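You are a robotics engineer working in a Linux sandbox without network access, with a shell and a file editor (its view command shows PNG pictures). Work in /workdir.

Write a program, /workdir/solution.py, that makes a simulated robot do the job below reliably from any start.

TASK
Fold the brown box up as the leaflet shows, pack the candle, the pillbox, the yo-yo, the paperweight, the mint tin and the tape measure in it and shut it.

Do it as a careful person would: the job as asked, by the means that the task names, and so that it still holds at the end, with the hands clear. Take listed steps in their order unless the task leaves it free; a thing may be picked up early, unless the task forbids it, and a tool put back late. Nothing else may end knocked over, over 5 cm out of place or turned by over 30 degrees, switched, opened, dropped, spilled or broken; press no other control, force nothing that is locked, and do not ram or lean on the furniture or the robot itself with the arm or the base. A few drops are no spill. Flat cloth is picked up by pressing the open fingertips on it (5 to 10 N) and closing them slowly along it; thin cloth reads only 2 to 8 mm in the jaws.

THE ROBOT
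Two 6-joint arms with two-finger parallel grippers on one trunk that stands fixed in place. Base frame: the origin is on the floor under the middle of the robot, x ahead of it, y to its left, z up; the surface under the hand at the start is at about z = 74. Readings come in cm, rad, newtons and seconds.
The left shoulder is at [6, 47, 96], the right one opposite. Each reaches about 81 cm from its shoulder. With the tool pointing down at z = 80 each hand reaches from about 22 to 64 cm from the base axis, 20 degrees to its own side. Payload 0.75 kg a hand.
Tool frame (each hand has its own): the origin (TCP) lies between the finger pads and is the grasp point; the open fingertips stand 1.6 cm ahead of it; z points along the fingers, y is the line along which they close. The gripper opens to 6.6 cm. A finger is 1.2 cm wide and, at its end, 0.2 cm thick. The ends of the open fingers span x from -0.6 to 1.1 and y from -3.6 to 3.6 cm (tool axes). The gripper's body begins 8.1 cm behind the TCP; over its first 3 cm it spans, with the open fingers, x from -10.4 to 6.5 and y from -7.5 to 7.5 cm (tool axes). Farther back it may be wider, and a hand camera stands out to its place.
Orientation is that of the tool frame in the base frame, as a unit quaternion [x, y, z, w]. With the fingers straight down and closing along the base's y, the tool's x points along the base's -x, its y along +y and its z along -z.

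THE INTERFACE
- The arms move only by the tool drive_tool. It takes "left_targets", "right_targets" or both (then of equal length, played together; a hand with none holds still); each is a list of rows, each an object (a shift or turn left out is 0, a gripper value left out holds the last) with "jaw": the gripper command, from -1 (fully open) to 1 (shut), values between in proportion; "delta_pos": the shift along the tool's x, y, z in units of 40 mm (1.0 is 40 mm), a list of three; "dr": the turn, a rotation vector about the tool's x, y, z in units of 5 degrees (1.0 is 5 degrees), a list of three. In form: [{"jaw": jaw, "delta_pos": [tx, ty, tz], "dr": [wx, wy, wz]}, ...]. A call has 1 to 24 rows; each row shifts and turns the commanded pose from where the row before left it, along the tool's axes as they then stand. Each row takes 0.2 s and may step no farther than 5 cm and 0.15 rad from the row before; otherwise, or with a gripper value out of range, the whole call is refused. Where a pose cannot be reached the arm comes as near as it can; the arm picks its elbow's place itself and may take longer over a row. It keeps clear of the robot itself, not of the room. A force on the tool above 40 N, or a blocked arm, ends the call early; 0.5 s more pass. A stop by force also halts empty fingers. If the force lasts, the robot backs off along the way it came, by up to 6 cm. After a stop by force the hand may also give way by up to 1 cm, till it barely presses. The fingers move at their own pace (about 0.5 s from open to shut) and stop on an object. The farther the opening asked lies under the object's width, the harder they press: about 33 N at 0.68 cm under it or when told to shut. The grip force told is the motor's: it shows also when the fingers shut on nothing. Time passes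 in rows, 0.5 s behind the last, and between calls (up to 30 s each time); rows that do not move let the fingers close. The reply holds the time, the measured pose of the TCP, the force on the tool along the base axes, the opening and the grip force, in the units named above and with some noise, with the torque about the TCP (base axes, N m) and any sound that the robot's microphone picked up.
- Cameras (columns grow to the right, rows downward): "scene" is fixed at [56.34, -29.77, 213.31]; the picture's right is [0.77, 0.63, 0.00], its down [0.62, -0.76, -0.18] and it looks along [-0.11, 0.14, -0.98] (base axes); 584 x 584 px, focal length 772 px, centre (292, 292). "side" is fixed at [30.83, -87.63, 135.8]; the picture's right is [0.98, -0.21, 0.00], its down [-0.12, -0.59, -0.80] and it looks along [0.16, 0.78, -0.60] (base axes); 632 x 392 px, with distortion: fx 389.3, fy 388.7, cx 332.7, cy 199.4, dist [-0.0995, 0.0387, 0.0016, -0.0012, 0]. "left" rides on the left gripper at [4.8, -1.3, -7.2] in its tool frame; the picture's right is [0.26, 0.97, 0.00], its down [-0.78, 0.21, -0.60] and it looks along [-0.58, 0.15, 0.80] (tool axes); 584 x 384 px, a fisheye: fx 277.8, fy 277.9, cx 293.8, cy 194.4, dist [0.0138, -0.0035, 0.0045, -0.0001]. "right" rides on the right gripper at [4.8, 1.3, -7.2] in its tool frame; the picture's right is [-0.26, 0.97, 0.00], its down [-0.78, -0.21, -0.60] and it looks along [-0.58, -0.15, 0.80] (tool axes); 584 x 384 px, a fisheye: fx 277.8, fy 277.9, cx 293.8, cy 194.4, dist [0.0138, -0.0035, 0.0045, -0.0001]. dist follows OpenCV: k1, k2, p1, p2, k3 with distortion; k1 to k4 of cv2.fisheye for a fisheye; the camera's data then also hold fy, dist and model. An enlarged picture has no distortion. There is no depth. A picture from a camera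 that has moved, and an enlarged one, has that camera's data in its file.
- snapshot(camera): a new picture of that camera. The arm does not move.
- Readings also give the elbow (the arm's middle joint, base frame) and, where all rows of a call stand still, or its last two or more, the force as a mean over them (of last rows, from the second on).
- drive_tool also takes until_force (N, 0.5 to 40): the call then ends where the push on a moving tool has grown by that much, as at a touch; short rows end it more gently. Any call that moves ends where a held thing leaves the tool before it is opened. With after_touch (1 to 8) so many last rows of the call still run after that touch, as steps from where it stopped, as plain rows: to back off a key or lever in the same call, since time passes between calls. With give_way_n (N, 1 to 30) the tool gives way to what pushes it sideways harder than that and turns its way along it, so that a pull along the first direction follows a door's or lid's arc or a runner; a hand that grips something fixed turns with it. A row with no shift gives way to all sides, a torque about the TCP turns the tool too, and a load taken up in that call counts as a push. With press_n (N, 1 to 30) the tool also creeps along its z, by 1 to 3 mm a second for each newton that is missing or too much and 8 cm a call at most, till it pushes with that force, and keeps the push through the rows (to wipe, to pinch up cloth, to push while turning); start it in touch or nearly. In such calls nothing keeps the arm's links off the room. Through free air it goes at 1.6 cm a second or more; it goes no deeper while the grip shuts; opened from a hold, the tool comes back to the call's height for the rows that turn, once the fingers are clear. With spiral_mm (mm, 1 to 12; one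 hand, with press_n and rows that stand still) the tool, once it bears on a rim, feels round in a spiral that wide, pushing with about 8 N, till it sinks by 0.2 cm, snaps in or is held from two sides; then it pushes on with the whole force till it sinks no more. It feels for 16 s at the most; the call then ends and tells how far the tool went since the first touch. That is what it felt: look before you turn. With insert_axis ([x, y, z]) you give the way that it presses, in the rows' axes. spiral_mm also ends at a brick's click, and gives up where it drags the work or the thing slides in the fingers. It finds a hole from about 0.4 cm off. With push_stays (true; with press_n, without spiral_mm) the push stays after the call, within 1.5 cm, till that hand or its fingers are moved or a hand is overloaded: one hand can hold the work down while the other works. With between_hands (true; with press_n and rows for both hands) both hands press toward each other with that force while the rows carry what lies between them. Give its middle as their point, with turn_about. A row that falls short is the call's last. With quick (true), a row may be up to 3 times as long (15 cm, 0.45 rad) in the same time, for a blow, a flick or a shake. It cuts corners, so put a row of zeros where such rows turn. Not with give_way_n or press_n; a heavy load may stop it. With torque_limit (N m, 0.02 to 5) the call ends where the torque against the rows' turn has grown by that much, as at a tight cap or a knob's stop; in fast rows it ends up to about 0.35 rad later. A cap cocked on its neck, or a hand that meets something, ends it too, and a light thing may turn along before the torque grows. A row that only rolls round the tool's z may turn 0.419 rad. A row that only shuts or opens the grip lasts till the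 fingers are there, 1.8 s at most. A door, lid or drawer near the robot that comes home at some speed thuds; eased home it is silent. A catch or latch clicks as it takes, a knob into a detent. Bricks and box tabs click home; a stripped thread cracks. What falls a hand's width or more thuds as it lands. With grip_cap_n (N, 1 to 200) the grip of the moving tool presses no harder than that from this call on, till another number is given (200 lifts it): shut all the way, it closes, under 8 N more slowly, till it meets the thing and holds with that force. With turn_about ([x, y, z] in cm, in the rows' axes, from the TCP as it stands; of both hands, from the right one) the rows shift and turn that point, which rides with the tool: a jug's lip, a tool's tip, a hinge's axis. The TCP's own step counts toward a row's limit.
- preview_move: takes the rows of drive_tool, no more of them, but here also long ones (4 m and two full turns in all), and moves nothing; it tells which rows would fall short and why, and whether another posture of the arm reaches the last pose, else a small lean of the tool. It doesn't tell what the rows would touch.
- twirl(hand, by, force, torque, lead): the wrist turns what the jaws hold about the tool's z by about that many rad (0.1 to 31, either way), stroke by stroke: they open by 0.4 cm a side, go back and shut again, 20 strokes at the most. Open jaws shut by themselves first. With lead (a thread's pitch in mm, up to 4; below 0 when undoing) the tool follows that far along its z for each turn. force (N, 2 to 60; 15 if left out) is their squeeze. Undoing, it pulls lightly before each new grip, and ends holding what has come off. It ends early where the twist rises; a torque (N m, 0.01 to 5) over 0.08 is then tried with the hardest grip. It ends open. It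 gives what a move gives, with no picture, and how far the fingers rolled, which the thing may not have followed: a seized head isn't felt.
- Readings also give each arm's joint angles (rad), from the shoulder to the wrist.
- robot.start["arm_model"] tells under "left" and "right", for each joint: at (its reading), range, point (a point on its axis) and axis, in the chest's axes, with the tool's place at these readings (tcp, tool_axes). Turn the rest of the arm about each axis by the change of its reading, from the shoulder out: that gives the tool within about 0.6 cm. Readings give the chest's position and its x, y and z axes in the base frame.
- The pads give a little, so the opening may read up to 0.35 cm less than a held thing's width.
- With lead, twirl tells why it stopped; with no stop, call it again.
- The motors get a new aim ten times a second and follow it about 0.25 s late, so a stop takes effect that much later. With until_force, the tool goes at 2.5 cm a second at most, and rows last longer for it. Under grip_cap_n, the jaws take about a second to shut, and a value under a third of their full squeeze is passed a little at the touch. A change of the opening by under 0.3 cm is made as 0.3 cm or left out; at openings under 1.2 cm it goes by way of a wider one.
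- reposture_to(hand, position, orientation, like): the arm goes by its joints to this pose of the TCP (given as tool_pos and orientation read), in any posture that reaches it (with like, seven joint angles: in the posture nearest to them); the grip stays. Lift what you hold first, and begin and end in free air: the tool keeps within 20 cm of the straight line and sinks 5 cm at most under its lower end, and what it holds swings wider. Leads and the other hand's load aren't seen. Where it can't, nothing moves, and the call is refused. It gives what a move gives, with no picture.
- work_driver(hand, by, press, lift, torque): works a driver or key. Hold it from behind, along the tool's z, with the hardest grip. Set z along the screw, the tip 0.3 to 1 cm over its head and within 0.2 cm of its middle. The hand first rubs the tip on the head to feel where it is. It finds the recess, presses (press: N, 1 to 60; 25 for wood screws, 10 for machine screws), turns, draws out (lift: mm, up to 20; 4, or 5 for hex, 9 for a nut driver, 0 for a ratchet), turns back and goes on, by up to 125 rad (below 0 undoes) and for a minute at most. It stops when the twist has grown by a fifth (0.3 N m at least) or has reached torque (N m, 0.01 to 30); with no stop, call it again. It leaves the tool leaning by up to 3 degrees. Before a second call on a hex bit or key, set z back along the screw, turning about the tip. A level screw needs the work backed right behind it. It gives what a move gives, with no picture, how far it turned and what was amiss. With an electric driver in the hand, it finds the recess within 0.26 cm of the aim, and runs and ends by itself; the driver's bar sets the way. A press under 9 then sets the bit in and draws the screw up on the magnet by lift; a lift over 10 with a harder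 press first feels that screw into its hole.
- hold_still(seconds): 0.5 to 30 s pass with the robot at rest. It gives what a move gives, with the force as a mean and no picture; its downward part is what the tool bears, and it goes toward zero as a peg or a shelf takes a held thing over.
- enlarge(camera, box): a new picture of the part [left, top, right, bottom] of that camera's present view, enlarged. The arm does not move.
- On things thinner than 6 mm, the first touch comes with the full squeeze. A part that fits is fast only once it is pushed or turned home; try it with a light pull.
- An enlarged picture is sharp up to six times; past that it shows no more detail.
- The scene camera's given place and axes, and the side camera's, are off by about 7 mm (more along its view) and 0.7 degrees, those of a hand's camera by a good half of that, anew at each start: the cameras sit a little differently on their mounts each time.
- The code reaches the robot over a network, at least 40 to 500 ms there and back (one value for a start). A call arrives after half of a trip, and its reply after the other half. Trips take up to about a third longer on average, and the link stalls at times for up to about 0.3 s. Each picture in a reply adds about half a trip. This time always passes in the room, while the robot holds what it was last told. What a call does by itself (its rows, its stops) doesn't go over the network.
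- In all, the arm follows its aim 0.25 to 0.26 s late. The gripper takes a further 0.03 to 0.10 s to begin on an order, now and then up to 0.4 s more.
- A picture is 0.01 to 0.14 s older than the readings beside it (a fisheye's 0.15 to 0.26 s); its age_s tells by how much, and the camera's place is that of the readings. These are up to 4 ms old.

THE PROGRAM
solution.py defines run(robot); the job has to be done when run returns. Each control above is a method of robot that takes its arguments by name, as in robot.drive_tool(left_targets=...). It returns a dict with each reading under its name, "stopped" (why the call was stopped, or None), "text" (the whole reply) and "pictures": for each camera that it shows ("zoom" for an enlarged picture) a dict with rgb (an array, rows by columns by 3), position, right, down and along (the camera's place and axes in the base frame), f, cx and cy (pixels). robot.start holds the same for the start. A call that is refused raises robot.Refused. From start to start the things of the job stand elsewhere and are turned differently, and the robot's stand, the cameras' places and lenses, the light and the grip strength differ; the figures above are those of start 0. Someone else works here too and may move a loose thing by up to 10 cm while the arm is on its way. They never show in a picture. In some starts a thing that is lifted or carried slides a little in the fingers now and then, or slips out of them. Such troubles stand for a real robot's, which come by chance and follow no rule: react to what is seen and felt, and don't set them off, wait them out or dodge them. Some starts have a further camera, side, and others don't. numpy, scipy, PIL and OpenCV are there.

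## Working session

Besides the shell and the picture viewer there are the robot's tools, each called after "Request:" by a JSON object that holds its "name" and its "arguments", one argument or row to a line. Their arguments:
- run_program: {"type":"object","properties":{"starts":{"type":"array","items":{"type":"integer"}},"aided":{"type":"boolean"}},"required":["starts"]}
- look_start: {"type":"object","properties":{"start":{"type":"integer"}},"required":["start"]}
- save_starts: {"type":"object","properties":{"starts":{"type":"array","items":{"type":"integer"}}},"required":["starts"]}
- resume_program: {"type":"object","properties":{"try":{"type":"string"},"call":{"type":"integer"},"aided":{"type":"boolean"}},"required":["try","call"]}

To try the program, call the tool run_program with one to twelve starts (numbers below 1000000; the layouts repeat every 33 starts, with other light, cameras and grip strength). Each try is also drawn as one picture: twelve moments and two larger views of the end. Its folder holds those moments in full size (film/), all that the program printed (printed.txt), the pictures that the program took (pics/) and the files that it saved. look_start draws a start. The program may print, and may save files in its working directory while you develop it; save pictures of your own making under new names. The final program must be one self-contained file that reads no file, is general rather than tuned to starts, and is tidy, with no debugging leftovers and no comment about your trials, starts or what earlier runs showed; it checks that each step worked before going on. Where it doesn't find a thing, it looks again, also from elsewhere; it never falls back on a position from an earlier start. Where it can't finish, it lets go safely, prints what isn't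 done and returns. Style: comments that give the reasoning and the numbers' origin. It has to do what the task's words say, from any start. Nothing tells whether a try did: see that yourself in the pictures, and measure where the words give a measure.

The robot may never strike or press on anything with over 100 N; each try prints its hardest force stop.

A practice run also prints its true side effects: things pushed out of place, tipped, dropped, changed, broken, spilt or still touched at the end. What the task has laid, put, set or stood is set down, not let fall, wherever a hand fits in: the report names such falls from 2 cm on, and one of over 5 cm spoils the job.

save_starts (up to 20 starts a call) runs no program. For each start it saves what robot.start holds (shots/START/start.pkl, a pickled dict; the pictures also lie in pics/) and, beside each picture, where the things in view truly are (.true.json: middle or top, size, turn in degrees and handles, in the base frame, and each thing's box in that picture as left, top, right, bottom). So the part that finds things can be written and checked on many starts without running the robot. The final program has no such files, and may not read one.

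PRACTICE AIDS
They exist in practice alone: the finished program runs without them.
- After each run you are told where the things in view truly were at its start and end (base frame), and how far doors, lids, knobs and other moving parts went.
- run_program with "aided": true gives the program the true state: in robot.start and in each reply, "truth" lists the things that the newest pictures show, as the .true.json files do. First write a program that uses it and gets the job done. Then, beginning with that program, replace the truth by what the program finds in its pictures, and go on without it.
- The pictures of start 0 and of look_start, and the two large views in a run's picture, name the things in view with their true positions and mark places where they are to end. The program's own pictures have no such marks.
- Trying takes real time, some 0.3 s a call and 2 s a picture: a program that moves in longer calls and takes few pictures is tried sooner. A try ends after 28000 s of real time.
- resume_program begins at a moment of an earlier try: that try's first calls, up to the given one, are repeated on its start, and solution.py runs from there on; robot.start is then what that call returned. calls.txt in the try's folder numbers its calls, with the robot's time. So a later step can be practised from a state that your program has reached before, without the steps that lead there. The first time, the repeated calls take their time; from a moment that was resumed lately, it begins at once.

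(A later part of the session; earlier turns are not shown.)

```bash
cd /workdir; cat s/f_room.py s/i_job.py
```

```text
# ------------------------------------------------------------------------------------------ the table's map

CARD_WARMTH = 0.46      # how much warmer card is than the grey table, under any light
BOARD_TOP, THING_TOP, BASKET_TOP = 0.9, 3.6, 7.6       # heights over the table


def neutral_of(view, seen):
    """Warmth and lightness of the table, the commonest bright and colourless surface in a view."""
    warm, light = warmth(view)[seen], lightness(view)[seen]
    plain = (abs(warm) < 0.25) & (light > np.percentile(light, 35))
    counts, edges = np.histogram(warm[plain], 25, (-0.25, 0.25))
    common = plain & (abs(warm - edges[counts.argmax()] - 0.01) < 0.03)
    return np.median(warm[common]), np.median(light[common])


def find_box(camera, box, turns):
    """Slide the box's silhouette over the card-coloured parts of the table, turned by each of `turns`."""
    grid = Grid((0, -90), (90, 45), 0.5)
    view, seen = grid.view(camera, TABLE), ~camera.misses(grid.points(TABLE))
    neutral, table_light = neutral_of(view, seen)
    card = np.clip((warmth(view) - neutral) / CARD_WARMTH * 2 - 1, -1, 1)
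    card[~seen | ((card < 0) & (lightness(view) < table_light - 0.7))] = 0      # the robot hides what lies there
    patch = Grid(box.origin[:2] - 40, box.origin[:2] + 40.1, grid.cell)
    shape = box.cast(camera.p, unit(patch.points(TABLE) - camera.p))[1] >= 0
    rim = morph(shape, cv2.MORPH_DILATE, 4) & ~shape
    # The rim weighs as much as the shape, so a stretch of wooden floor scores nothing.
    template = (shape / shape.sum() - rim / rim.sum()).astype(np.float32)
    best = (-np.inf,)
    for angle in turns:
        turned = cv2.warpAffine(template, cv2.getRotationMatrix2D((80, 80), -float(angle), 1), (161, 161))
        score = cv2.filter2D(card.astype(np.float32), -1, turned, borderType=cv2.BORDER_CONSTANT)
        cell = np.unravel_index(score.argmax(), score.shape)
        best = max(best, (score[cell], *grid.xy[cell], angle))
    score, x, y, angle = best
    return box.moved((x, y, TABLE), (box.yaw + angle + 180) % 360 - 180), score


def parts_of(mask):
    """The connected parts of a mask, largest first."""
    count, labels, stats, _ = cv2.connectedComponentsWithStats(mask.astype(np.uint8))
    return [labels == k for k in sorted(range(1, count), key=lambda k: -stats[k, cv2.CC_STAT_AREA])]


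def filled(shape, corners):
    return cv2.fillPoly(np.zeros(shape, np.uint8), [np.round(corners).astype(np.int32)], 1) > 0


def points_of(mask):
    return cv2.findNonZero(mask.astype(np.uint8))


class Room:
    """Where the table ends and how high the things on it stand."""
    LEVELS = vec(0, 1.6, 4.2, 6.2, 8.3, 11, 15, 20)

    def __init__(self, cameras, blank):
        """The pictures differ in where the arms stand; the brightest of them shows each spot."""
        self.caution = 0.0      # room that is asked on top, after a move was refused
        grid = self.grid = Grid((5, -85), (90, 65), 0.4)
        views = np.array([grid.view(camera, TABLE) for camera in cameras])
        behind = np.array([camera.misses(grid.points(TABLE)) for camera in cameras])
        brightest = (np.array([blur(lightness(view), 2) for view in views]) - 9 * behind).argmax(0)
        view, seen = np.take_along_axis(views, brightest[None, ..., None], 0)[0], ~behind.all(0)
        neutral, table_light = neutral_of(view, seen)
        warm, light = blur(warmth(view), 1) - neutral, lightness(view) - table_light
        on_blank = morph(panel_under(blank.local(grid.points(TABLE))[..., :2]) >= 0, cv2.MORPH_DILATE, 5)

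        blue = parts_of(morph(seen & (warm < -0.25), cv2.MORPH_CLOSE, 1))
        if not blue:
            raise Unfinished("the board is not in view")
        board = filled(seen.shape, cv2.boxPoints(cv2.minAreaRect(points_of(blue[0]))))
        self.off_board = grid.distance_to(board)
        open_ground = morph(seen, cv2.MORPH_ERODE, 2) & ~on_blank & (self.off_board > 1.5)

        # The table's near edge is the line that best parts its grey from the wooden floor and the robot's stand.
        near = open_ground & (abs(grid.xy[..., 1]) < 45) & (grid.xy[..., 0] < 55)
        votes, lines = np.where((abs(warm) < 0.12) & (light > -0.45), 1, -1)[near], []
        for heading in range(-70, 71, 2):
            inward = vec(cos(heading), sin(heading))
            below, marks = np.histogram(grid.xy[near] @ inward, np.arange(0, 40, grid.cell), weights=votes)
            lines.append((np.cumsum(below).min() + votes[grid.xy[near] @ inward < 0].sum(),
                          marks[np.cumsum(below).argmin() + 1], *inward))
        self.edge = vec(*min(lines)[1:])

        # Leaflet and baskets are cream-coloured, a little warmer than the table even where that is shaded.
        standing = open_ground & (abs(warm) > 0.055) & (self.support(grid.xy) > 2)
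        self.height = np.select([self.off_board < -1.8, board], [THING_TOP, BOARD_TOP], 0.0)
        brown = morph(warm > 0.2, cv2.MORPH_OPEN, 2)
        for part in parts_of(morph(morph(standing, cv2.MORPH_OPEN, 1), cv2.MORPH_CLOSE, 2)):
            if part.sum() * grid.cell ** 2 > 25:
                part = filled(part.shape, cv2.convexHull(points_of(part)))
                if len(parts_of(part & brown)) > 4:
                    # The leaflet, known by its many drawings, leans back: it rises by 1.3 cm a cm at most.
                    self.height[part] = (1 + 1.3 * grid.cell * np.cumsum(part, axis=1))[part]
                else:
                    self.height[morph(part, cv2.MORPH_DILATE, 3)] = BASKET_TOP
        self.clear = np.array([grid.distance_to(self.height > max(level - 0.6, 0)) for level in self.LEVELS])

    def support(self, points):
        """How far inside the table's edge the points lie."""
        return points[..., :2] @ self.edge[1:] - self.edge[0]

    def clearance(self, points):
        """Level distance from each point to the nearest thing that stands as high."""
        level = np.clip(np.searchsorted(self.LEVELS, points[..., 2] - TABLE, "right") - 1, 0, None)
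        cells = np.clip(np.round(self.grid.cells(points)), 0, vec(*self.height.shape[::-1]) - 1).astype(int)
        return self.clear[level, cells[..., 1], cells[..., 0]]

    def ease(self, hand, p, R):
        return np.minimum(ease(hand, p, R), self.clearance(outline_of(p, R)).min(-1) - 0.8) - self.caution


class Need(NamedTuple):
    """What a step asks of one arm: any one of the ways, each a few key poses in the box frame."""
    hand: str
    ways: dict


class Places:
    """Many places for the box, judged all at once."""

    def __init__(self, room, origins, yaws):
        self.room, self.origins, self.yaws = room, origins, yaws
        self.R = turn(UP, yaws)

    def points(self, local):
        return self.origins[:, None] + local @ np.swapaxes(self.R, 1, 2)

    def only(self, chosen):
        return Places(self.room, self.origins[chosen], self.yaws[chosen])

    def footing(self, box):
        """Room round the box; its floor and side walls have to lie on the table."""
        clear = self.room.clearance(self.points(box.local(box.edges()[::4]))).min(1) - 0.6
        reach = HALF_WIDTH + (4.2 if box.angles["near side"] < 50 else 0)
        feet = [(-reach, 0, 0)] + [(-9, y, 0) for y in (-8, 8)] + [(-7, -26, 0)]
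        return np.minimum(clear, self.room.support(self.points(np.array(feet))).min(1))

    def ease(self, hand, poses):
        p, R = self.points(np.array([pose.p for pose in poses])), self.R[:, None] @ np.array([pose.R for pose in poses])
        return np.fmin(self.room.ease(hand, p, R).min(1), wrist_ease(inverse(hand, p, R)))

    def suit(self, needs):
        worst = np.full(len(self.yaws), 9.0)
        for need in needs:
            worst = np.minimum(worst, np.max([self.ease(need.hand, poses) for poses in need.ways.values()], 0))
        return worst


def place_of(room, box):
    return Places(room, box.origin[None], vec(box.yaw))


def best_way(room, box, need):
    """The first way that has room enough, or else the roomiest."""
    here = place_of(room, box)
    return max(need.ways, key=lambda way: min(here.ease(need.hand, need.ways[way])[0], 0.5))


def better_place(room, box, needs, later, carry):
    """Where to move the box for `needs`, with an eye on `later`; None if it is as well off where it is."""
    here = place_of(room, box)
    now = here.suit(needs)[0]
    if now >= 0:
        return None
    yaws = np.arange(-60, 36, 4.0) if carry.turns else box.yaw
    x, y, yaw = (k.ravel() for k in np.meshgrid(np.arange(26, 50.0), np.arange(-38, -4.0), yaws))
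    places = Places(room, np.c_[x, y, np.full_like(x, TABLE)], yaw)
    least = min(here.footing(box)[0], 0.3) - 0.3
    for share in (1, 0.75, 0.5, 0.25):      # the way there has to be as free as the place itself
        on_the_way = Places(room, box.origin + (places.origins - box.origin) * share,
                            box.yaw + (places.yaws - box.yaw) * share)
        places = places.only(on_the_way.footing(box) >= least)
        if not len(places.yaws):
            return None
    suit = np.minimum(places.suit(needs + [carry.need]), places.footing(box) + 1)
    trip = np.linalg.norm(places.origins - box.origin, axis=1) + abs(places.yaws - box.yaw) / 4
    best = np.argmax(np.minimum(suit, 1.5) + 0.3 * np.clip(places.suit(later), -4, 1) - 0.02 * trip)
    return box.moved(places.origins[best], places.yaws[best]) if suit[best] > now + 0.3 else None


# ------------------------------------------------------------------------------------------------- the job

# Calibration views in the blank's frame: fingertips (x, y, z), turn about the vertical, lean toward -y and +x.
VIEWS = {"right": [(-5, 0, 17, 0, 0, 0), (-3, -5, 11, -69, 0, 0), (3, 5, 10, -34, 23, 11), (1, -3, 10, 69, 17, -17),
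                   (5, 7, 11, 126, -6, 23), (-5, 7, 9, 57, -17, 11), (-5, -10, 9, 11, 11, -23), (7, -5, 9, 137, 23, 0)],
         "left": [(-3, 21, 17, 0, 0, -11), (-1, 17, 11, -57, 11, -17), (1, 11, 11, -34, 23, -29),
                  (-3, 19, 10, -126, 17, -6), (-1, 9, 11, -92, 6, -34), (-7, 15, 10, 34, -6, -23),
                  (3, 19, 10, 69, 23, -17), (5, 17, 10, -137, 29, -17)]}


def view_poses(hand):
    return [hand_at(vec(x, y, z), -UP, Y, WIDE).turned(spin(np.radians([b, -a, 0])) @ turn(UP, heading), vec(x, y, z))
            for x, y, z, heading, a, b in VIEWS[hand]]


def parking_places(hand, target):
    """Poses close to the shoulder and high over the table, from which the hand's camera looks at the target."""
    places = [shoulder(hand) + turn(UP, SIDE[hand] * heading) @ vec(out, 0, -4)
              for heading in range(-45, 76, 15) for out in (27, 33)]
    toward = [unit((target - tips) * (1, 1, 0)) for tips in places]
    return [hand_at(tips, way * sin(32) - UP * cos(32), np.cross(UP, way), WIDE) for tips, way in zip(places, toward)]


class Job:
    def __init__(self, robot):
        self.rig = Rig(robot)
        self.right, self.left = self.rig.arms
        self.arms = {arm.hand: arm for arm in self.rig.arms}
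        self.whole = Camera(robot.start["pictures"]["scene"], self.rig.bodies())    # kept at its true pose
        self.given_R = self.whole.R
        self.box = Box((42, -15, TABLE), 0)
        self.room, self.overviews, self.sightings = None, [], []
        self.steps = [Fold("far side", 78, 66, 155), Fold("near side", 78, 66, 155),
                      Ear("near", "front"), Ear("near", "back"), Ear("far", "back"), Ear("far", "front"),
                      Fold("wall top", 24, 18, 58), RaiseFront(), RollFront(),
                      Fold("far wing", 85, 78, 172), Fold("near wing", 85, 78, 172), Fold("tuck", 63, 55, 128),
                      BackEars(), RaiseBack(), Pack(), Shut()]

    def note(self, text):
        pass

    # ---- seeing

    def scene(self, points=None):
        """A scene picture at the camera's true pose: all of it, or enlarged round the points."""
        camera = self.rig.picture("scene", None if points is None else self.whole.frame_round(points))
        return camera.placed(self.whole.p, self.whole.R @ self.given_R.T @ camera.R)

    def hand_view(self, arm):
        camera = self.rig.picture(arm.hand)
        given = Pose(camera.p, camera.R)
        return camera.placed(*true_camera(arm.hand, arm.joints(), given, arm.zero, arm.mount)[:2]), given

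    def surround(self, spare):
        edges = self.box.edges()[::8]
        return np.concatenate([edges + spare * k for k in (X, -X, Y, -Y)])

    def other(self, arm):
        return self.left if arm is self.right else self.right

    def park(self, arm, points, kept_free, watching=False):
        """Take a hand to where it hides none of the points and keeps out of the balls `kept_free`."""
        def cost(pose):
            q = arm.solve(pose)
            body, room = body_of(arm.hand, q), (self.room.ease if self.room else ease)(arm.hand, pose.p, pose.R)
            blocked = gap_between(arm.sweep(pose), self.other(arm).body()) < 0
            return (30 * hidden_by(body, self.whole.p, points).mean() + 5 * (room < 0) + 20 * blocked
                    + max(10 - gap_between(body, kept_free), 0) + abs(q - arm.joints())[:3].sum() / 4
                    + watching * np.linalg.norm(pose.p - self.box.origin) / 40)

        place = min(parking_places(arm.hand, points.mean(0)), key=cost)
        if np.linalg.norm(place.p - arm.goal.p) > 1:
            arm.unload()
            arm.cap = 200
            arm.travel(place, self.headroom())

    def clear_view(self, points, watching=None):
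        """Take the hands up and out of the scene camera's view of these points; one may be wanted to watch."""
        for arm in sorted(self.rig.arms, key=lambda k: k is watching):
            if arm is watching or not arm.is_up() or hidden_by(arm.body(), self.whole.p, points).any():
                self.park(arm, points, self.other(arm).body(), arm is watching)

    def travel(self, arm, pose):
        """Take a hand to `pose`; the other arm makes way unless it is at work."""
        other, sweep = self.other(arm), arm.sweep(pose)
        if other.is_up() and gap_between(sweep, other.body()) < 6:
            self.park(other, self.surround(1), sweep)
        arm.unload()
        arm.cap = 200
        arm.travel(pose, self.headroom())

    def headroom(self):
        return max(self.box.edges()[:, 2].max() - TABLE + 4, 9)

    def look(self, hinges=()):
        """Find the box and the angles of its creases anew; `hinges` may have changed a lot."""
        for attempt in range(4):
            self.clear_view(self.surround(1 + 5 * attempt), self.right)
            if attempt:
                self.box = find_box(self.scene(), self.box, np.arange(-45, 46, 3))[0]
            fit = read_box(self.scene(self.surround(4)), self.hand_view(self.right)[0], self.box, hinges)
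            if fit.share > 0.6 and fit.camera.shows(fit.camera.project(fit.box.edges())).mean() > 0.9:
                self.box = fit.box
                return
        raise Unfinished("the box is not to be seen")

    def box_has_moved(self):
        """Check, past the arms, whether somebody has moved the box while they were on their way."""
        fit = place_box(self.scene(self.surround(10)), self.box)
        moved = fit.share > 0.5 and np.linalg.norm(fit.box.edges() - self.box.edges(), axis=1).mean() > 0.6
        if moved:
            self.box = fit.box
        return moved

    def glance(self):
        if self.box_has_moved():
            raise Snag("the box has moved")

    def support(self, point):
        """Height of the surface that a thing stands on there."""
        if self.box.holds(point):
            return TABLE + CARD
        return TABLE + BOARD_TOP * (self.room.grid.look_up(self.room.off_board, point) < 0)

    def find_things(self):
        """The things by name. Those that the first picture misses are sought farther, and from the hands."""
        floor = self.box.point(np.array([(x, y, 0) for x in (-10, 10) for y in (-9, 9)]))
        places = np.r_[floor[:, :2], self.room.grid.xy[self.room.off_board < 0]]
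        things, looks = {}, [(5, None), (16, None), (16, self.left), (16, self.right)]
        for spare, arm in looks:
            low, high = places.min(0) - spare, places.max(0) + spare
            region = Grid(low + 4, high - 2, 3).points(TABLE + 2).reshape(-1, 3)
            self.clear_view(region, arm)
            view = TopView(self.hand_view(arm)[0] if arm else self.scene(region), low, high, TABLE + 2.6)
            points = view.grid.points(TABLE + THING_TOP + 1)
            allowed = (self.room.clearance(points) > 1) & (self.room.support(points) > 0)
            for thing in things.values():
                allowed &= np.linalg.norm((points - thing.foot)[..., :2], axis=-1) > 3.2
            things.update(view.find([kind for kind in KINDS if kind.name not in things], allowed, self.support))
            if len(things) == len(KINDS):
                break
        return things

    def survey(self):
        """Find the blank, and from its outline the true pose of the scene camera."""
        for attempt in range(4):
            self.overviews.append(self.scene() if attempt else self.whole)
            self.box, score = find_box(self.overviews[-1], self.box, np.arange(-180, 180, 3))
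            self.clear_view(self.surround(3) if score > 1 else Grid((25, -55), (60, 25), 5).points(TABLE).reshape(-1, 3))
            self.overviews.append(self.scene())
            self.box = find_box(self.overviews[-1], self.box, np.arange(-180, 180, 3))[0]
            camera = self.scene(self.surround(4))
            fit = fit_edges(camera, self.box, (16, 10, 6, 4, 3, 2, 2), box_play=(2, 3), camera_play=(1.0, 0.7))
            if fit.share > 0.7:
                self.box = fit.box
                self.whole = self.whole.placed(fit.camera.p, fit.camera.R @ camera.R.T @ self.whole.R)
                self.blank = self.box
                self.map_room()
                return
        raise Unfinished("the blank is not to be seen")

    def map_room(self):
        self.room = Room([camera.placed(self.whole.p, self.whole.R) for camera in self.overviews], self.blank)

    def calibrate(self, arm):
        """Look at the blank from many sides to learn where the hand truly is."""
        views = view_poses(arm.hand)
        for k in range(2 * len(views)):
            seen = sum(sighting.hand == arm.hand for sighting in self.sightings)
            if k >= len(views) and seen >= 6:
                break
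            pose = eased(arm.hand, self.world(views[k % len(views)].shifted(3 * UP * (k // len(views)))), spare=1)
            if self.room.ease(arm.hand, pose.p, pose.R) < 0:
                continue
            self.travel(arm, pose)
            arm.settle(0.1, 1)
            camera, given = self.hand_view(arm)
            if self.box_has_moved():
                self.look()
                continue
            fit = fit_edges(camera, self.box, (40, 30, 20, 14, 9, 6, 4, 3, 3), camera_play=(1, 4))
            if fit.count >= 40 and fit.share > 0.75:
                self.sightings.append(sighting_of(arm.hand, arm.joints(), given, fit))
                self.put_right(calibrate(self.rig.arms, self.sightings, self.box.origin))
        if sum(sighting.hand == arm.hand for sighting in self.sightings) < 4:
            raise Unfinished(f"the {arm.hand} hand's camera does not find the blank")

    def put_right(self, change):
        self.sightings = [seen._replace(found=change(seen.found)) for seen in self.sightings]
        self.whole = self.whole.placed(*change(Pose(self.whole.p, self.whole.R))[:2])
        self.box, self.blank = (box.put(change(Pose(box.origin, box.R))) for box in (self.box, self.blank))

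    # ---- working

    def world(self, pose):
        return self.box.world(pose)

    def way(self, need):
        return best_way(self.room, self.box, need)

    def hover(self, arm, pose, rise=7.0, glance=True):
        """Bring a hand over a pose of the box frame."""
        self.travel(arm, eased(arm.hand, self.world(pose).shifted(rise * UP), spare=-0.25))
        if glance:
            self.glance()

    def attempt(self, work, hinges=()):
        try:
            work()
        except Snag as snag:
            print(f"Stopped ({snag}); looking again.")
            for arm in self.rig.arms:
                self.room.caution += 1.0 * (not arm.in_step)
                arm.back_off()
        self.look(hinges)

    def make_room(self, needs, later):
        for _ in range(3):
            carry = Carry(self.box)
            place = better_place(self.room, self.box, needs, later, carry)
            if place is None:
                return
            self.attempt(lambda: carry.run(self, place))

    def work_through(self, step, later):
        self.room.caution = 0.0
        for _ in range(step.tries):
            if step.done(self):
                return
            self.make_room(step.needs(self.box), [need for other in later for need in other.needs(self.box)])
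            self.attempt(lambda: step.run(self), step.hinges)
        if not (step.done(self) or step.will_do(self)):
            raise Unfinished(f"{step.name} does not take")

    def prepare(self):
        self.survey()
        self.calibrate(self.right)
        self.look()
        sides = self.steps[:2]
        # The left hand is calibrated about where it will work, over the blank's front.
        self.make_room([Need("left", {0: [hand_at(vec(-2, 14, 3), -UP, Y)]})],
                       [need for step in sides for need in step.needs(self.box)])
        self.calibrate(self.left)
        self.map_room()
        self.look()
        # The handier side goes first; once it stands, the blank is easily carried by it.
        here = place_of(self.room, self.box)
        self.steps[:2] = sorted(sides, key=lambda step: -min(here.suit(step.needs(self.box))[0], 1.5))

    def run(self):
        try:
            self.prepare()
            while self.steps:
                self.work_through(self.steps[0], self.steps[1:3])
                self.steps.pop(0)
        except (Unfinished, Snag, self.rig.robot.Refused) as trouble:
            print(f"Giving up: {trouble}. Not done: {', '.join(step.name for step in self.steps)}.")
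            for arm in self.rig.arms:
                arm.back_off()


def run(robot):
    Job(robot).run()
```

```bash
cd /workdir; sed -n 1,360p s/g_steps.py
```

```text
# ------------------------------------------------------------------------------------------- folding steps
# All poses here are in the box frame. A step tells what room it needs, works, and is judged by the next look.

class Step:
    name = ""
    hinges = ()     # creases that the step may change a lot, in the order in which to look for them
    tries = 4

    def done(self, job):
        raise NotImplementedError

    def will_do(self, job):
        """Whether the job can go on although the tries are used up."""
        return False

    def needs(self, box):
        raise NotImplementedError

    def run(self, job):
        raise NotImplementedError


def blend(keys, count):
    """`count` + 1 rows spread evenly through a table of key rows."""
    places = np.linspace(0, len(keys) - 1, count + 1)
    return np.array([np.interp(places, range(len(keys)), column) for column in np.transpose(keys)]).T


def tipped(degrees):
    """Fingers pointing down and by this much toward the box's front."""
    return vec(0, sin(degrees), -cos(degrees))


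class Pin:
    """A hand that holds the box down by pressing on a spot of it."""

    def __init__(self, hand, spot, pitches, opening):
        # The fingers close across the box, which turns the hand's bulky side away from the other hand.
        self.need = Need(hand, {k: [hand_at(spot, tipped(k), SIDE[hand] * X, opening)] for k in pitches})

    def press(self, job, glance=False):
        arm, pose = job.arms[self.need.hand], self.need.ways[job.way(self.need)][0]
        job.hover(arm, pose, glance=glance)
        arm.line(job.world(pose), step=1.5)
        arm.bear(23)


class Flap(NamedTuple):
    hinge: np.ndarray
    out: np.ndarray
    length: float
    sign: int


FLAPS = {"far side": Flap(PANELS["far side"].hinge, X, 4.55, -1),
         "near side": Flap(PANELS["near side"].hinge, -X, 4.55, 1),
         "far wing": Flap(PANELS["far wing"].hinge, X, 3.79, -1),
         "near wing": Flap(PANELS["near wing"].hinge, -X, 3.79, 1),
         "tuck": Flap(PANELS["tuck"].hinge, -Y, 3.74, -1),
         "wall top": Flap(vec(0, 13.5, CARD / 2), Y, 4.62, 1)}      # its two creases act as one


def bend_of(box):
    return box.angles["wall top"] + box.angles["inner wall"]


def resting(bent):
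    """The angle to which a crease springs back after it was bent so far."""
    return max(0.55 * bent - 4.6, 0)


class Fold(Step):
    """Fold a flap with one hand: the inner fingertip holds the card down, the outer finger folds."""
    tries = 10
    ROLL = 48           # the hand rolls outward no farther, or its finger rail meets the table
    PAD_LEAN = 6        # a finger's inner face falls back from its tip by this angle

    def __init__(self, hinge, wanted, least, bend_to):
        """The flap is to rest at `wanted` degrees, for which it is bent to `bend_to`."""
        self.name, self.hinges, self.flap = f"folding the {hinge}", (hinge,), FLAPS[hinge]
        self.wanted, self.least, self.bend_to = wanted, least, bend_to
        self.felt = 0.0         # where the flap rests, going by how far the jaws carried it
        self.deeper = 0.02      # by how much the outer fingertip is pressed in farther than the inner one
        flap, signs = self.flap, (self.flap.sign, -self.flap.sign)
        self.lifting = Need("right", {
            (sign, lean, top): [self.pose(0.8, k, flap.length + 0.8, sign, lean) for k in (-6, top / 2, top)]
            for lean in (0, 10, -10) for top in (45, 40) for sign in signs})
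        self.pinching = Need("right", {(sign, lean): [self.pose(*k, sign, lean) for k in (
            (1.5, 0, WIDE), (1.5, 24, 5.5), (1.5, self.ROLL, 5), (3.9, 0, WIDE), (3.9, self.ROLL, 1))]
            for sign in signs for lean in (0, 10, -10, 18, -18)})

    def angle(self, box):
        """Pictures tell small angles only to about 10 degrees; there the feel decides, unless they belie it."""
        seen = bend_of(box) if self.hinges == ("wall top",) else box.angles[self.hinges[0]]
        return seen if seen >= 30 else self.felt if self.felt < 40 else 0.0

    def done(self, job):
        return self.angle(job.box) >= self.wanted

    def will_do(self, job):
        return self.angle(job.box) >= self.least

    def lies_flat(self, box):
        return self.angle(box) < 9      # the edge is then too low for a pad to get under it

    def needs(self, box):
        return [self.lifting, self.pinching] if self.lies_flat(box) else [self.pinching]

    def run(self, job):
        (self.lift if self.lies_flat(job.box) else self.pinch)(job, job.right)

    def pose(self, inset, roll, width, sign, lean, opening=None, rise=0.0):
        """The inner fingertip stands `inset` inside the crease."""
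        tip = self.flap.hinge - self.flap.out * inset + UP * CARD / 2
        # A fingertip that rolls or leans stands on its edge or corner, a little higher.
        raised = tip + UP * (rise + 0.15 * sin(roll) + 0.6 * abs(sin(lean)))
        return straddle(raised, self.flap.out, roll, width, sign, opening).pitched(lean * sign, tip)

    def lift(self, job, arm):
        """Pinch the flat flap between its cut edge and a fingertip inside its crease, and roll it up."""
        sign, lean, top = job.way(self.lifting)
        width, self.felt = min(self.flap.length + 2.1, WIDE), 0.0
        # Both tips have to bear: the inner one to hold by friction, the outer one to get all of the 3 mm edge.
        step_down = CARD - 0.03 + self.deeper
        roll = -np.degrees(step_down / width)

        def pose(roll, gap=width, opening=None, rise=0.0):
            inset = (width + gap) / 2 - self.flap.length - 0.45     # the outer tip starts 0.45 cm off the edge
            return job.world(self.pose(inset, roll, gap, sign, lean, opening, rise + max(-sin(roll) * gap - CARD, 0)))

        job.hover(arm, job.box.own(pose(roll, opening=width)))
        arm.line(pose(roll, rise=0.6))
        arm.settle()
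        arm.push = -5 * UP
        arm.line(pose(roll), step=0.4)
        arm.bear(27)
        for _ in range(2):
            roll -= np.degrees(step_down / width + sign * arm.pose().R[2, 1])
            arm.follow([pose(roll)] * 2)
        # A weaker grip lets the edge slip from the outer tip, a harder one drags the inner tip over the card.
        held = arm.grip(0, cap=11)
        job.note(f"lift H{held}")
        if self.hinges == ("wall top",) and held < self.flap.length + 0.4:
            self.deeper -= 0.03     # the inner wall's crease must not break first; the other would then stay flat
            raise Snag("the inner fingertip slid over the crease")
        # The crease resists most just before it breaks, and more so if hurried, so the first rows are short.
        for goal, rows in ((4, 3), (14, 4), (22, 2), (30, 2), (top, 3)):
            arm.ease_off()
            arm.follow(pose(k, held) for k in np.linspace(roll, goal, rows + 1)[1:])
            roll = goal
            job.note(f"lift{arm.read('width'):.1f}/{arm.read('ft_force')[2]:.0f}")
            if arm.read("width") < min(held, self.flap.length + 0.5) - 0.5 - roll / 60:
                break
            self.felt = resting(1.3 * (roll + 3))       # the flap is a shorter lever than the pinch, and turns more
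        if self.felt < 5 and self.hinges != ("wall top",):
            self.deeper = min(self.deeper + 0.02, 0.06)
        arm.unload(rise=0.5)
        arm.cap = 200
        arm.follow(job.world(self.pose(0, k, gap, sign, lean, gap, 0.6))
                   for k, gap in blend([(roll, arm.read("width")), (min(roll, 10), WIDE)], 4)[1:])

    def pinch_plan(self, inset, start):
        """Rows of flap angle, hand roll and opening that keep the flap's edge on one spot of the outer pad."""
        def outer_face(angle):      # root, direction and edge, seen from the inner fingertip
            way = vec(cos(angle), sin(angle))
            root = vec(inset + way[1] * CARD / 2, -(way[0] + 1) * CARD / 2)
            return root, way, root + self.flap.length * way

        spot, roll, rows = min(outer_face(start)[2][1], 2.2), 0.0, []
        for angle in np.linspace(start, self.bend_to, int(max(self.bend_to - start, 0) / 5) + 2):
            edge = outer_face(min(angle, 125))[2]
            follows = np.arctan2(edge[1], edge[0]) - np.arcsin(min(spot / np.linalg.norm(edge), 0.99))
            roll = min(self.ROLL, max(roll, np.degrees(follows)))
            hand = np.array([(cos(roll), sin(roll)), (-sin(roll), cos(roll))])
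            root, way, edge = (hand @ k for k in outer_face(angle))
            width = edge[0] - max(edge[1], 0) * np.tan(np.radians(self.PAD_LEAN))
            if root[1] < 0 < way[1] - 1e-3:     # past upright it is the fingertip that bears on the face
                width = max(width * (edge[1] > 0), root[0] - way[0] * root[1] / way[1])
            # With the flap nearly in line with the pinch, closing would only crush it.
            if rows and (width < 0.5 or (roll == self.ROLL and angle - roll < 42 and angle < 95)):
                break
            rows.append((angle, roll, width))
        return np.array(rows)

    def pinch(self, job, arm):
        """Stand the inner fingertip inside the crease and close the outer finger over the raised flap."""
        sign, lean = job.way(self.pinching)
        start, self.felt = min(self.angle(job.box), 100), 0.0
        inset = min(3.9, WIDE - 0.5 - self.flap.length * cos(start) - sin(start) * CARD / 2)
        plan = self.pinch_plan(inset, start)
        _, roll, width = plan[0]

        def pose(roll, width, opening, rise=0.0):
            return self.pose(inset, roll, width, sign, lean, opening, rise)

        job.hover(arm, pose(roll, WIDE, WIDE))
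        arm.line(job.world(pose(roll, WIDE, WIDE, 0.5)))
        arm.settle(0.12, 2)
        arm.push = -5 * UP
        arm.line(job.world(pose(roll, WIDE, WIDE)))
        arm.bear(22)
        arm.cap = 10
        arm.follow(job.world(pose(roll, *k)) for k in blend([(WIDE, WIDE), (width, width - 0.8)], 3)[1:])
        stalled = 0.4 + np.clip(arm.read("width") - width, 0, 0.5)      # the jaws may be off the plan from the start
        for first in range(1, len(plan), 5):
            # The jaws are asked for less than the plan so that they press; the flap holds them back by `lag`.
            part, lag = plan[first:first + 5], np.clip(arm.read("width") - arm.opening, 0, 0.8)
            asked = np.maximum(part[:, 2] - np.where(part[:, 0] < 100, 0.8, 0.3), 0)
            arm.cap = 10 if part[0, 0] < 100 else 20
            arm.ease_off()
            arm.follow(job.world(pose(roll, min(k + lag, width), k)) for (_, roll, width), k in zip(part, asked))
            angle, roll, width = part[-1]
            if arm.read("width") > width + stalled:
                break
            if arm.read("finger_force") > 3:
                self.felt = resting(angle)
        arm.unload(rise=0.4)
        arm.cap = 200
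        arm.follow(job.world(pose(roll, gap, gap, 0.4))
                   for roll, gap in blend([(roll, arm.read("width")), (15, WIDE)], 8)[1:])


class Ear(Step):
    """Turn an ear in: one fingertip stands on the floor and the other swings the ear round it.

    The outer finger leans away at first so that it pushes low; a push at the top would fold the side over."""
    # Heading of the outer finger, roll, opening, share of the lean.
    SWING = blend([(-38, 6, 6.6, 1), (-20, 5, 6.3, 1), (0, 4, 5.3, 0.75), (18, 4, 3.9, 0.33), (33, 4, 2.5, 0),
                   (40, 4, 1.0, 0)], 20)

    def __init__(self, end, place):
        self.name, self.hinges = f"turning the {end} {place} ear in", (f"{end} side", f"{end} {place} ear")
        self.along, self.inward = (Y if place == "front" else -Y), -ENDS[end] * X
        self.tip = self.along * 5.8 - self.inward * (HALF_WIDTH - 2.2) + UP * CARD
        self.need = Need("right", {(lean, sign): [self.pose(row, lean, sign) for row in self.SWING[::4]]
                                   for lean in (24, 20) for sign in (1, -1)})

    def pose(self, row, lean, sign, width=None):
        heading, roll, planned, share = row
        tip, width = self.tip + UP * 0.5 * sin(lean * share), width or planned
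        pose = straddle(tip, self.along * cos(heading) + self.inward * sin(heading), roll, width, sign, width)
        return pose.pitched(-lean * share * sign * self.inward[0] * self.along[1], tip)

    def done(self, job):
        return job.box.angles[self.hinges[1]] >= 55

    def will_do(self, job):
        return job.box.angles[self.hinges[1]] >= 42

    def needs(self, box):
        return [self.need]

    def run(self, job):
        arm, way = job.right, job.way(self.need)
        start, aside = self.pose(self.SWING[0], *way), 0.3 * self.along - 1.1 * self.inward
        job.hover(arm, start.shifted(aside))
        arm.line(job.world(start.shifted(aside + 0.6 * UP)))
        arm.line(job.world(start.shifted(0.5 * UP)), step=0.6)
        arm.settle(0.15, 2)
        arm.push = -5 * UP
        arm.line(job.world(start))
        arm.bear(21)
        arm.cap = 8
        for last in range(4, len(self.SWING), 4):
            arm.ease_off()
            arm.follow(job.world(self.pose(row, *way)) for row in self.SWING[last - 3:last + 1])
            if arm.read("width") > self.SWING[last, 2] + 0.5:
                break
        arm.follow(job.world(self.pose(self.SWING[last - k], *way, min(WIDE, self.SWING[last, 2] + k)))
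                   for k in range(1, 5))
        arm.cap = 200


FRONT_HINGE = PANELS["front wall"].hinge


class RaiseFront(Step):
    """The left finger gets under the bent-up inner wall and swings the whole strip up; the right pins the floor.

    It pushes 7.8 cm from the hinge, since a shorter lever bends the wall's top crease instead."""
    name, hinges = "raising the front wall", ("front wall",)

    def __init__(self):
        self.pin = Pin("right", vec(4, -2, CARD), (20,), 4)
        self.need = Need("left", {(roll, pitch): [self.pose(*k, pitch) for k in [(11.4, 2.5, -40), (10, 0.5, -40)]
                                                  + self.stroke(roll)[4::2] + self.retreat(roll)]
                                  for pitch in (0, -8, 8) for roll in (-12, -26, -40)})

    @staticmethod
    def stroke(roll):
        """Fingertip from the hinge (y, z) and the hand's roll, which ends as given."""
        return [(8.2, 0.5, -40), (7.9, 1.6, -40)] + [(7.8 * cos(k), 7.8 * sin(k), end) for k, end
                                                     in np.linspace((22, -40), (106, roll), 7)]

    @staticmethod
    def retreat(roll):
        return [(3, 7.8, min(roll, -25)), (6, 7.5, min(roll, -25)), (8, 12, -20)]

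    @staticmethod
    def pose(y, z, roll, pitch):
        tip = FRONT_HINGE + vec(0, y, z)
        return straddle_outer(tip, Y, roll, 5.5, 1, 5.5).pitched(pitch, tip)

    def done(self, job):
        return job.box.angles["front wall"] >= 32

    def needs(self, box):
        return [self.pin.need, self.need]

    def run(self, job):
        arm, (roll, pitch) = job.left, job.way(self.need)
        end = max(job.box.front_profile()[0][2, 0], 7.5) + 0.7

        def through(*rows, step):
            arm.line(*(job.world(self.pose(*row, pitch)) for row in rows), step=step)

        self.pin.press(job, glance=True)
        job.hover(arm, self.pose(end + 1.5, 2.5, -40, pitch), glance=False)
        through((end + 1.5, 2.5, -40), (end, 0.5, -40), step=2.5)
        arm.settle()
        through(*self.stroke(roll), step=0.7)
        through(*self.retreat(roll), step=2.5)


class RollFront(Step):
    """The left hand tips the inner wall over and squeezes the roll shut, then presses its tabs into the slots.

    The right holds a side wall upright: its ear then stops the front wall at 90 degrees, as the roll needs."""
    name, hinges = "rolling the inner wall into its slots", ("front wall",)
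    # Inner fingertip from the hinge (y, z) and opening.
    OVER = [(3.5, 6.7, 4), (1.5, 7.3, 4), (-0.5, 7.4, 4)]
    DOWN = [(-2, 7.1, 4.3), (-3.1, 6.1, 4.8), (-3.5, 4.8, 5.2)]
    IN = [(-3.5, 3.4, 5.2), (-3.1, 2.4, 4.4), (-2.9, 2.2, 3.4)]
    # The tabs scrape over the floor, so the squeeze has to act low, yet with the fingertips off the floor.
    LOW = [(-2.5, 1.8, 2.8), (-2.4, 1.1, 2.8), (-2.4, 0.6, 2.8)]
    SQUEEZE = [(-2.4 + 0.2 * k, 0.6, 2.7 - 0.3 * k) for k in range(1, 9)]
    THICK = ROLL_TOP + CARD

    def __init__(self):
        self.holding = Need("right", {0: [self.hold(90), self.hold(90).shifted(5 * UP)]})
        keys = [(7, 6.3, 4), self.OVER[-1], self.IN[0], self.LOW[-1], self.SQUEEZE[-1]]
        self.need = Need("left", {pitch: [self.pose(*k, pitch) for k in keys] for pitch in (0, -6, 6, -12, 12)})
        self.pressing = Need("left", {(k, sign): [hand_at(vec(0, HALF_DEPTH - 0.5, RIM), tipped(-k), sign * X, 5)]
                                      for k in (0, 10) for sign in (-1, 1)})
        self.presses = 0

    @staticmethod
    def hold(angle):
        return hand_at(PANELS["near side"].hinge - 4 * Y + 1.8 * vec(-cos(angle), 0, sin(angle)), -UP, X)

    def pose(self, y, z, opening, pitch, x=-2.0):
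        tip = FRONT_HINGE + vec(x, y, z + 0.5 * abs(sin(pitch)))
        return straddle(tip, Y, 0, max(opening, self.THICK), 1, opening).pitched(pitch, tip)

    def done(self, job):
        return job.box.has(ROLLED) and job.rig.clicks >= 2

    def will_do(self, job):
```

```bash
cd /workdir; sed -n 360,700p s/g_steps.py
```

```text
    def will_do(self, job):
        return job.box.has(ROLLED)

    def needs(self, box):
        return [self.need] if box.has(ROLLED) else [self.holding, self.need]

    def run(self, job):
        arm, pitch, x = job.left, job.way(self.need), -2.0
        if job.box.has(ROLLED):
            # A tab that stayed out is worked on from right above it.
            self.presses += 1
            x = 4.0 * (-1) ** self.presses
            job.hover(arm, self.pose(*self.LOW[0], pitch, x))
            arm.line(job.world(self.pose(*self.LOW[0], pitch, x)))
        else:
            job.rig.clicks = 0
            self.roll(job, pitch)
        if self.squeeze(job, pitch, x) and job.rig.clicks < 2:
            self.seat(job, x * (self.presses > 0))

    def through(self, job, rows, pitch, push, x=-2.0):
        job.left.push = job.box.R @ vec(*push)
        job.left.line(*(job.world(self.pose(*row, pitch, x)) for row in rows), step=0.6)

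    def roll(self, job, pitch):
        holder, arm = job.right, job.left
        side = self.hold(job.box.angles["near side"]).opened(3.5)
        job.hover(holder, side)
        holder.line(job.world(side))
        holder.settle(0.15, 2)
        holder.grip(0)
        holder.line(job.world(self.hold(90)), step=1)
        holder.settle(0.15, 2)
        holder.push = -4 * UP
        holder.stay()
        (_, corner, end), _ = job.box.front_profile()
        if bend_of(job.box) < 65:
            start, over, down = (end[0] + 1.6, end[1] - 1.2, 4), self.OVER, self.DOWN
        else:       # a strip that sprang back from an earlier try already hangs over the box
            touch = corner + unit(end - corner) * 3.3
            start, over, down = (touch[0], touch[1] + 1.2, 5.2), [], [(-1.5, 5.8, 5.2), (-3, 4.6, 5.2)]
        job.hover(arm, self.pose(*start, pitch), rise=4, glance=False)
        arm.line(job.world(self.pose(*start, pitch)))
        arm.settle(0.2, 2)
        self.through(job, over, pitch, (0, -1.5, 0))
        for rows, push in ((down[:2], (0, -1, -3)), (down[2:] + self.IN[:1], (0, 0, -3)), (self.IN[1:], (0, 0, -3))):
            self.through(job, rows, pitch, push)
            if arm.pose().p[2] > arm.goal.p[2] + 1.1:
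                self.leave(job, pitch)
                raise Snag("the inner wall does not go down")
        holder.unload()
        holder.grip(4)

    def squeeze(self, job, pitch, x):
        """Returns whether the roll closed."""
        arm = job.left
        self.through(job, self.LOW, pitch, (0, 0, -3), x)
        for force in (8, 14):
            if arm.pose().p[2] > arm.goal.p[2] + 0.4:
                self.through(job, self.LOW[-1:], pitch, (0, 0, -force), x)
        self.through(job, self.SQUEEZE, pitch, (0, 0, 0), x)
        upright, closed = arm.goal, False
        for _ in range(5):
            # Rocking the hand lifts the inner wall off the floor a little, which frees the tabs.
            arm.line(upright.turned(turn(job.box.R @ X, -12), upright.tips), upright, step=0.8)
            closed = arm.grip(0) < self.THICK + 0.03
            if closed:
                # The squeeze has drawn the box to the hand.
                drawn = job.box.local(arm.pose().tips)[1] - (HALF_DEPTH - ROLL_TOP / 2)
                job.box = job.box.folded(ROLLED).moved(job.box.point(drawn * Y), job.box.yaw)
                break
        self.leave(job, pitch, x)
        return closed

    def leave(self, job, pitch, x=-2.0):
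        """Open wide enough for the whole strip, which would wedge between the pads if it sprang back."""
        height = max(job.box.local(job.left.pose().tips)[2], 1.0)
        job.left.push = np.zeros(3)
        job.left.line(*(eased(job.left.hand, job.world(self.pose(y, z, opening, pitch, x)), spare=-0.25)
                        for y, z, opening in ((-2.6, height, 4), (-5, height + 0.5, WIDE), (-4, 9, WIDE))), step=1.2)

    def seat(self, job, x):
        """Press on the roll with the fingertips' broad side across it."""
        arm, on_top = job.left, self.pressing.ways[job.way(self.pressing)][0].shifted(x * X)
        on_top = on_top.shifted(-0.28 * on_top.R[:, 0])     # the middle of a fingertip lies off the tool's axis
        job.hover(arm, on_top, rise=3, glance=False)
        arm.line(job.world(on_top.shifted(1.2 * UP)))
        arm.settle(0.12, 2)
        arm.line(job.world(on_top), step=0.5)
        for force in (18, 24, 30):
            arm.bear(force)
            if job.rig.clicks >= 2:
                break


class BackEars(Step):
    """Squeeze the back ears flat against the sides so that they rest square; half-way in they jam the back wall."""
    name, hinges = "squaring the back ears", ("far back ear", "near back ear")

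    def __init__(self):
        self.pin = Pin("left", vec(0, 3, CARD), (-15, -22, -5), 3)
        self.need = Need("right", {0: [self.pose(end, 2.6, y, 4.5) for end in ENDS for y in (-12, -6.4)]})

    @staticmethod
    def pose(end, inside, y, width):
        """The inner fingertip stands `inside` the side wall's crease."""
        return hand_at(vec(ENDS[end] * (HALF_WIDTH - inside + width / 2), y, 1.8), tipped(20), X, width)

    @staticmethod
    def open_ends(box, wanted):
        return [end for end in ENDS if box.angles[f"{end} back ear"] < wanted]

    def done(self, job):
        return not self.open_ends(job.box, 82)

    def will_do(self, job):
        return not self.open_ends(job.box, 72)

    def needs(self, box):
        return [self.pin.need, self.need]

    def run(self, job):
        arm, squeeze = job.right, blend([(2.6, -7, 4.5), (0.2, -6.4, 0.4)], 6)
        self.pin.press(job, glance=True)
        for end in self.open_ends(job.box, 82):
            job.hover(arm, self.pose(end, 2.6, -12, 4.5), glance=False)
            arm.line(job.world(self.pose(end, 2.6, -12, 4.5)))
            arm.settle(0.15, 2)
            arm.line(job.world(self.pose(end, *squeeze[0])), step=1)
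            arm.cap = 15
            arm.follow(job.world(self.pose(end, *row)) for row in squeeze[1:])
            arm.grip(0, cap=15)
            arm.follow([job.world(self.pose(end, *row)) for row in squeeze[::-1]]
                       + arm.straight(job.world(self.pose(end, 2.6, -10.5, 4.5)), step=0.6,
                                      start=job.world(self.pose(end, *squeeze[0]))))
            arm.cap = 200


BACK_HINGE = PANELS["back wall"].hinge


class RaiseBack(Step):
    """Swing back wall and lid upright by a wing, while the left hand pins the floor; they rest at about 30 degrees."""
    name, hinges = "raising the back wall", ("back wall",)

    def __init__(self):
        self.pin = Pin("left", vec(0, 3, CARD), (-15, -22, -5), 3)
        self.need = Need("right", {end: [self.pose(end, k) for k in (0, 45, 93)] for end in ENDS})

    @staticmethod
    def pose(end, angle):
        """The hand turns less than the wing, which slides round between the pads."""
        grip = BACK_HINGE + turn(X, -angle) @ (PANELS[f"{end} wing"].hinge + vec(0, 0.3, 1.55) - BACK_HINGE)
        return hand_at(grip, tipped(25 - 0.65 * angle), X)

    def done(self, job):
        return job.box.angles["back wall"] >= 22

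    def needs(self, box):
        return [self.pin.need, self.need]

    def run(self, job):
        arm, end, start = job.right, job.way(self.need), job.box.angles["back wall"]
        self.pin.press(job, glance=True)
        grip = self.pose(end, start).opened(3)
        job.hover(arm, grip.shifted(-4 * grip.R[:, 2]), rise=3, glance=False)
        arm.line(job.world(grip.shifted(-4 * grip.R[:, 2])), job.world(grip))
        arm.settle(0.15, 2)
        arm.grip(0, cap=10)
        arm.follow(job.world(self.pose(end, k)) for k in np.r_[np.linspace(start, 93, 22), np.linspace(93, 42, 12)])
        arm.grip(3)
        arm.line(arm.goal.shifted(-7 * arm.goal.R[:, 2]))
        job.box = job.box.folded({"back wall": 29})


def on_lid(back, lid, along, out=0.0):
    """The point `along` from the lid's hinge and `out` from its outer face, at these angles of back wall and lid."""
    way, outward = vec(0, -cos(back + lid), sin(back + lid)), vec(0, -sin(back + lid), -cos(back + lid))
    return BACK_HINGE + BACK_WALL * vec(0, -cos(back), sin(back)) + along * way + (out + CARD / 2) * outward


class Shut(Step):
    """The right hand pushes the lid over while the left pins the box. Then the right backs the box, and the left
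    takes the lid's front corner between its fingertips and steers the tuck in.

    The tuck has to be steered because it is left sprung: its push on the front wall is all that holds the lid."""
    name, hinges = "shutting the lid", ("back wall",)
    # Back wall, lid, where the front fingertip pushes, the hand's tilt and opening. In the last row the rear
    # fingertip has come to lie against the back wall.
    SWING = np.array([(25, 0, 15, 55, 1), (60, 4, 13.5, 55, 1), (88, 10, 11, 50, 2), (89, 35, 7, 45, 4.5),
                      (89, 55, 5, 42, 5.9), (89, 66, 5, 38.5, 5.95)])
    BACK, TUCK = 89, 110        # the tuck's edge clears the front wall by 1 cm at this angle

    def __init__(self):
        self.pin = Pin("left", vec(0, HALF_DEPTH - 0.3, RIM + 0.3), (-45,), 3)
        self.pushing = Need("right", {sign: [self.behind(self.SWING[0], sign)] + [self.pusher(*k, sign)
                                                                                 for k in self.SWING[1:]]
                                      for sign in (1, -1)})
        self.steering = Need("left", {sign: [self.presser(66, -5, 6, sign, 2), self.nest(72, 45, sign),
                                             self.nest(81, self.TUCK, sign), self.presser(91, -12, 5, sign)]
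                                      for sign in (1, -1)})

    @staticmethod
    def pusher(back, lid, along, tilt, opening, sign, off=0.0):
        return straddle(on_lid(back, lid, along, off), -Y, -tilt, opening, sign, opening)

    def behind(self, row, sign):
        return self.pusher(*row, sign, 1.5).shifted(-6 * Y)

    def presser(self, lid, roll, opening, sign, off=0.0):
        return straddle(on_lid(self.BACK, lid, LID - 2, off), Y, roll, opening, sign, opening)

    def nest(self, lid, tuck, sign):
        """One fingertip on the lid and the other on the tuck, 2.3 cm from its crease."""
        u, n = 2.3 * vec(cos(tuck), -sin(tuck)) + CARD / 2 * vec(sin(tuck), cos(tuck) - 1)
        _, y, z = on_lid(self.BACK, lid, LID + u, n) - on_lid(self.BACK, lid, LID - 2)
        return self.presser(lid, np.degrees(np.arctan2(z, y)), np.hypot(y, z), sign)

    @staticmethod
    def slope(box):
        return box.angles["back wall"] + box.angles["lid"]

    def done(self, job):
        return self.slope(job.box) >= 175

    def will_do(self, job):
        return self.slope(job.box) >= 171

    def needs(self, box):
        return [self.pin.need, self.pushing, self.steering]

    def run(self, job):
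        if self.slope(job.box) > 162:       # the tuck is in, but not right down
            sign = job.way(self.steering)
            job.hover(job.left, self.presser(81, -12, 5.5, sign), rise=3)
            self.press_home(job, sign)
        else:
            self.swing_over(job, job.right, job.way(self.pushing))
        job.box = job.box.folded({**TUCKED, "lid": 90})
        job.rig.call("hold_still", seconds=20)      # a lid that is not held springs open in this time

    def swing_over(self, job, arm, sign):
        back, lid = job.box.angles["back wall"], job.box.angles["lid"]
        if lid > 25:
            # A creased lid would bend before the back wall rose and jam its wings on the ears, so the
            # fingertips push at the corner first.
            keys = [(back, lid, 0.6, 55, 1.2), (self.BACK, lid, 0.6, 55, 1.2), self.SWING[-1]]
        else:
            start = [np.interp(back + lid, self.SWING[:, :2].sum(1), column) for column in self.SWING.T[2:]]
            keys = [(back, lid, *start)] + [(b, max(k, lid), *rest) for b, k, *rest in self.SWING if b + k > back + lid]
        swing = [job.world(self.pusher(*row, sign)) for a, b in zip(keys, keys[1:])
                 for row in blend([a, b], int(abs(np.subtract(b, a)) @ (0.2, 0.2, 0, 0, 1)) + 2)[1:]]
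        self.pin.press(job, glance=True)
        job.hover(arm, self.behind(keys[0], sign), rise=4, glance=False)
        behind = job.world(self.behind(keys[0], sign))
        arm.line(behind, job.world(self.pusher(*keys[0], sign, 1)))
        try:
            arm.follow(swing)
            arm.settle(0.1, 2)
            self.steer(job, job.left, job.way(self.steering))
        except Snag:
            # Let go of, the lid would spring against the hand and shove the box, so it is eased open again.
            job.left.back_off()
            reached = np.argmin([np.linalg.norm(pose.p - arm.pose().p) for pose in swing])
            arm.follow(swing[reached::-1])
            arm.line(behind)
            job.box = job.box.folded({"back wall": 45, "lid": 30})
            raise
        arm.line(arm.goal.shifted(-4 * arm.goal.R[:, 2]))

    def steer(self, job, arm, sign):
        arm.unload()
        arm.line(arm.goal.shifted(job.box.R @ vec(0, 7, 5)))
        clear = self.presser(66, -5, 6, sign, 2)
        arm.travel(job.world(clear.shifted(vec(0, 6, 1))), 10)
        arm.line(job.world(clear))
        arm.settle(0.15, 2)
        arm.line(job.world(self.presser(72, -5, 6, sign)), step=0.6)
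        job.note("taken")
        start = np.clip(job.box.angles["tuck"] - 12, 30, 70)
        arm.line(job.world(self.nest(72, start, sign)), step=0.6)
        arm.follow(job.world(self.nest(72, tuck, sign)) for tuck in np.linspace(start, self.TUCK, 12))
        arm.settle(0.1, 2)
        job.note("nested")
        # The outer finger comes to lie on the front wall at about 82 degrees; the lid goes on down as it lets go.
        arm.follow(job.world(self.nest(lid, self.TUCK, sign)) for lid in (*range(73, 84), 83))
        job.note("in")
        arm.line(job.world(self.presser(86, -12, 3, sign)), job.world(self.presser(86, -12, 5.5, sign)), step=0.6)
        self.press_home(job, sign)

    def press_home(self, job, sign):
        job.left.line(job.world(self.presser(91, -12, 5.5, sign)), step=0.4)
        job.note("down")
        job.rig.call("hold_still", seconds=10)      # the creases settle in this time
        job.left.line(job.world(self.presser(91, -12, 5.5, sign, 3)), step=0.6)
        job.note("left off")


class Carry:
    """Take the box to another place: by a side wall that stands, or by pressing on the floor and sliding it."""

    def __init__(self, box):
        ways = {}
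        for end, s in ENDS.items():
            angle = box.angles[f"{end} side"]
            grip = PANELS[f"{end} side"].hinge + 2.5 * vec(s * cos(angle), 0, sin(angle))
            ways.update({("grip", end, k): [hand_at(grip, -UP, k * X, 3)] for k in (-1, 1) if angle > 62})
        self.turns = bool(ways)     # a pressed blank drags on the table too much for the fingertips to turn it
        spots = () if ways else (0,) if max(box.angles[f"{end} side"] for end in ENDS) > 20 else (-5, -11, 2)
        ways.update({("press", y, k): [hand_at(vec(0, y, CARD), -UP, turn(UP, k) @ Y, 2.4)]
                     for y in spots for k in (0, 90, -90)})
        self.need = Need("right", ways)

    def run(self, job, place):
        arm, ways = job.right, self.need.ways
        both = Places(job.room, np.array([job.box.origin, place.origin]), vec(job.box.yaw, place.yaw))
        way = max(ways, key=lambda k: min(both.ease("right", ways[k]).min(), 0.5))
        pose = ways[way][0]
        job.hover(arm, pose)
        arm.line(job.world(pose), step=1.5)
        goal = place.world(pose.opened(None))
        if self.turns:
            arm.grip(0)
            goal = goal.shifted(place.R @ X * (ENDS[way[1]] * HALF_WIDTH - pose.tips[0]))       # the pads right the wall
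        else:
            arm.bear(19)
        job.box = place
        arm.line(goal, step=1)
        arm.settle(0.2)
        arm.unload()
        arm.grip(pose.opening)
```

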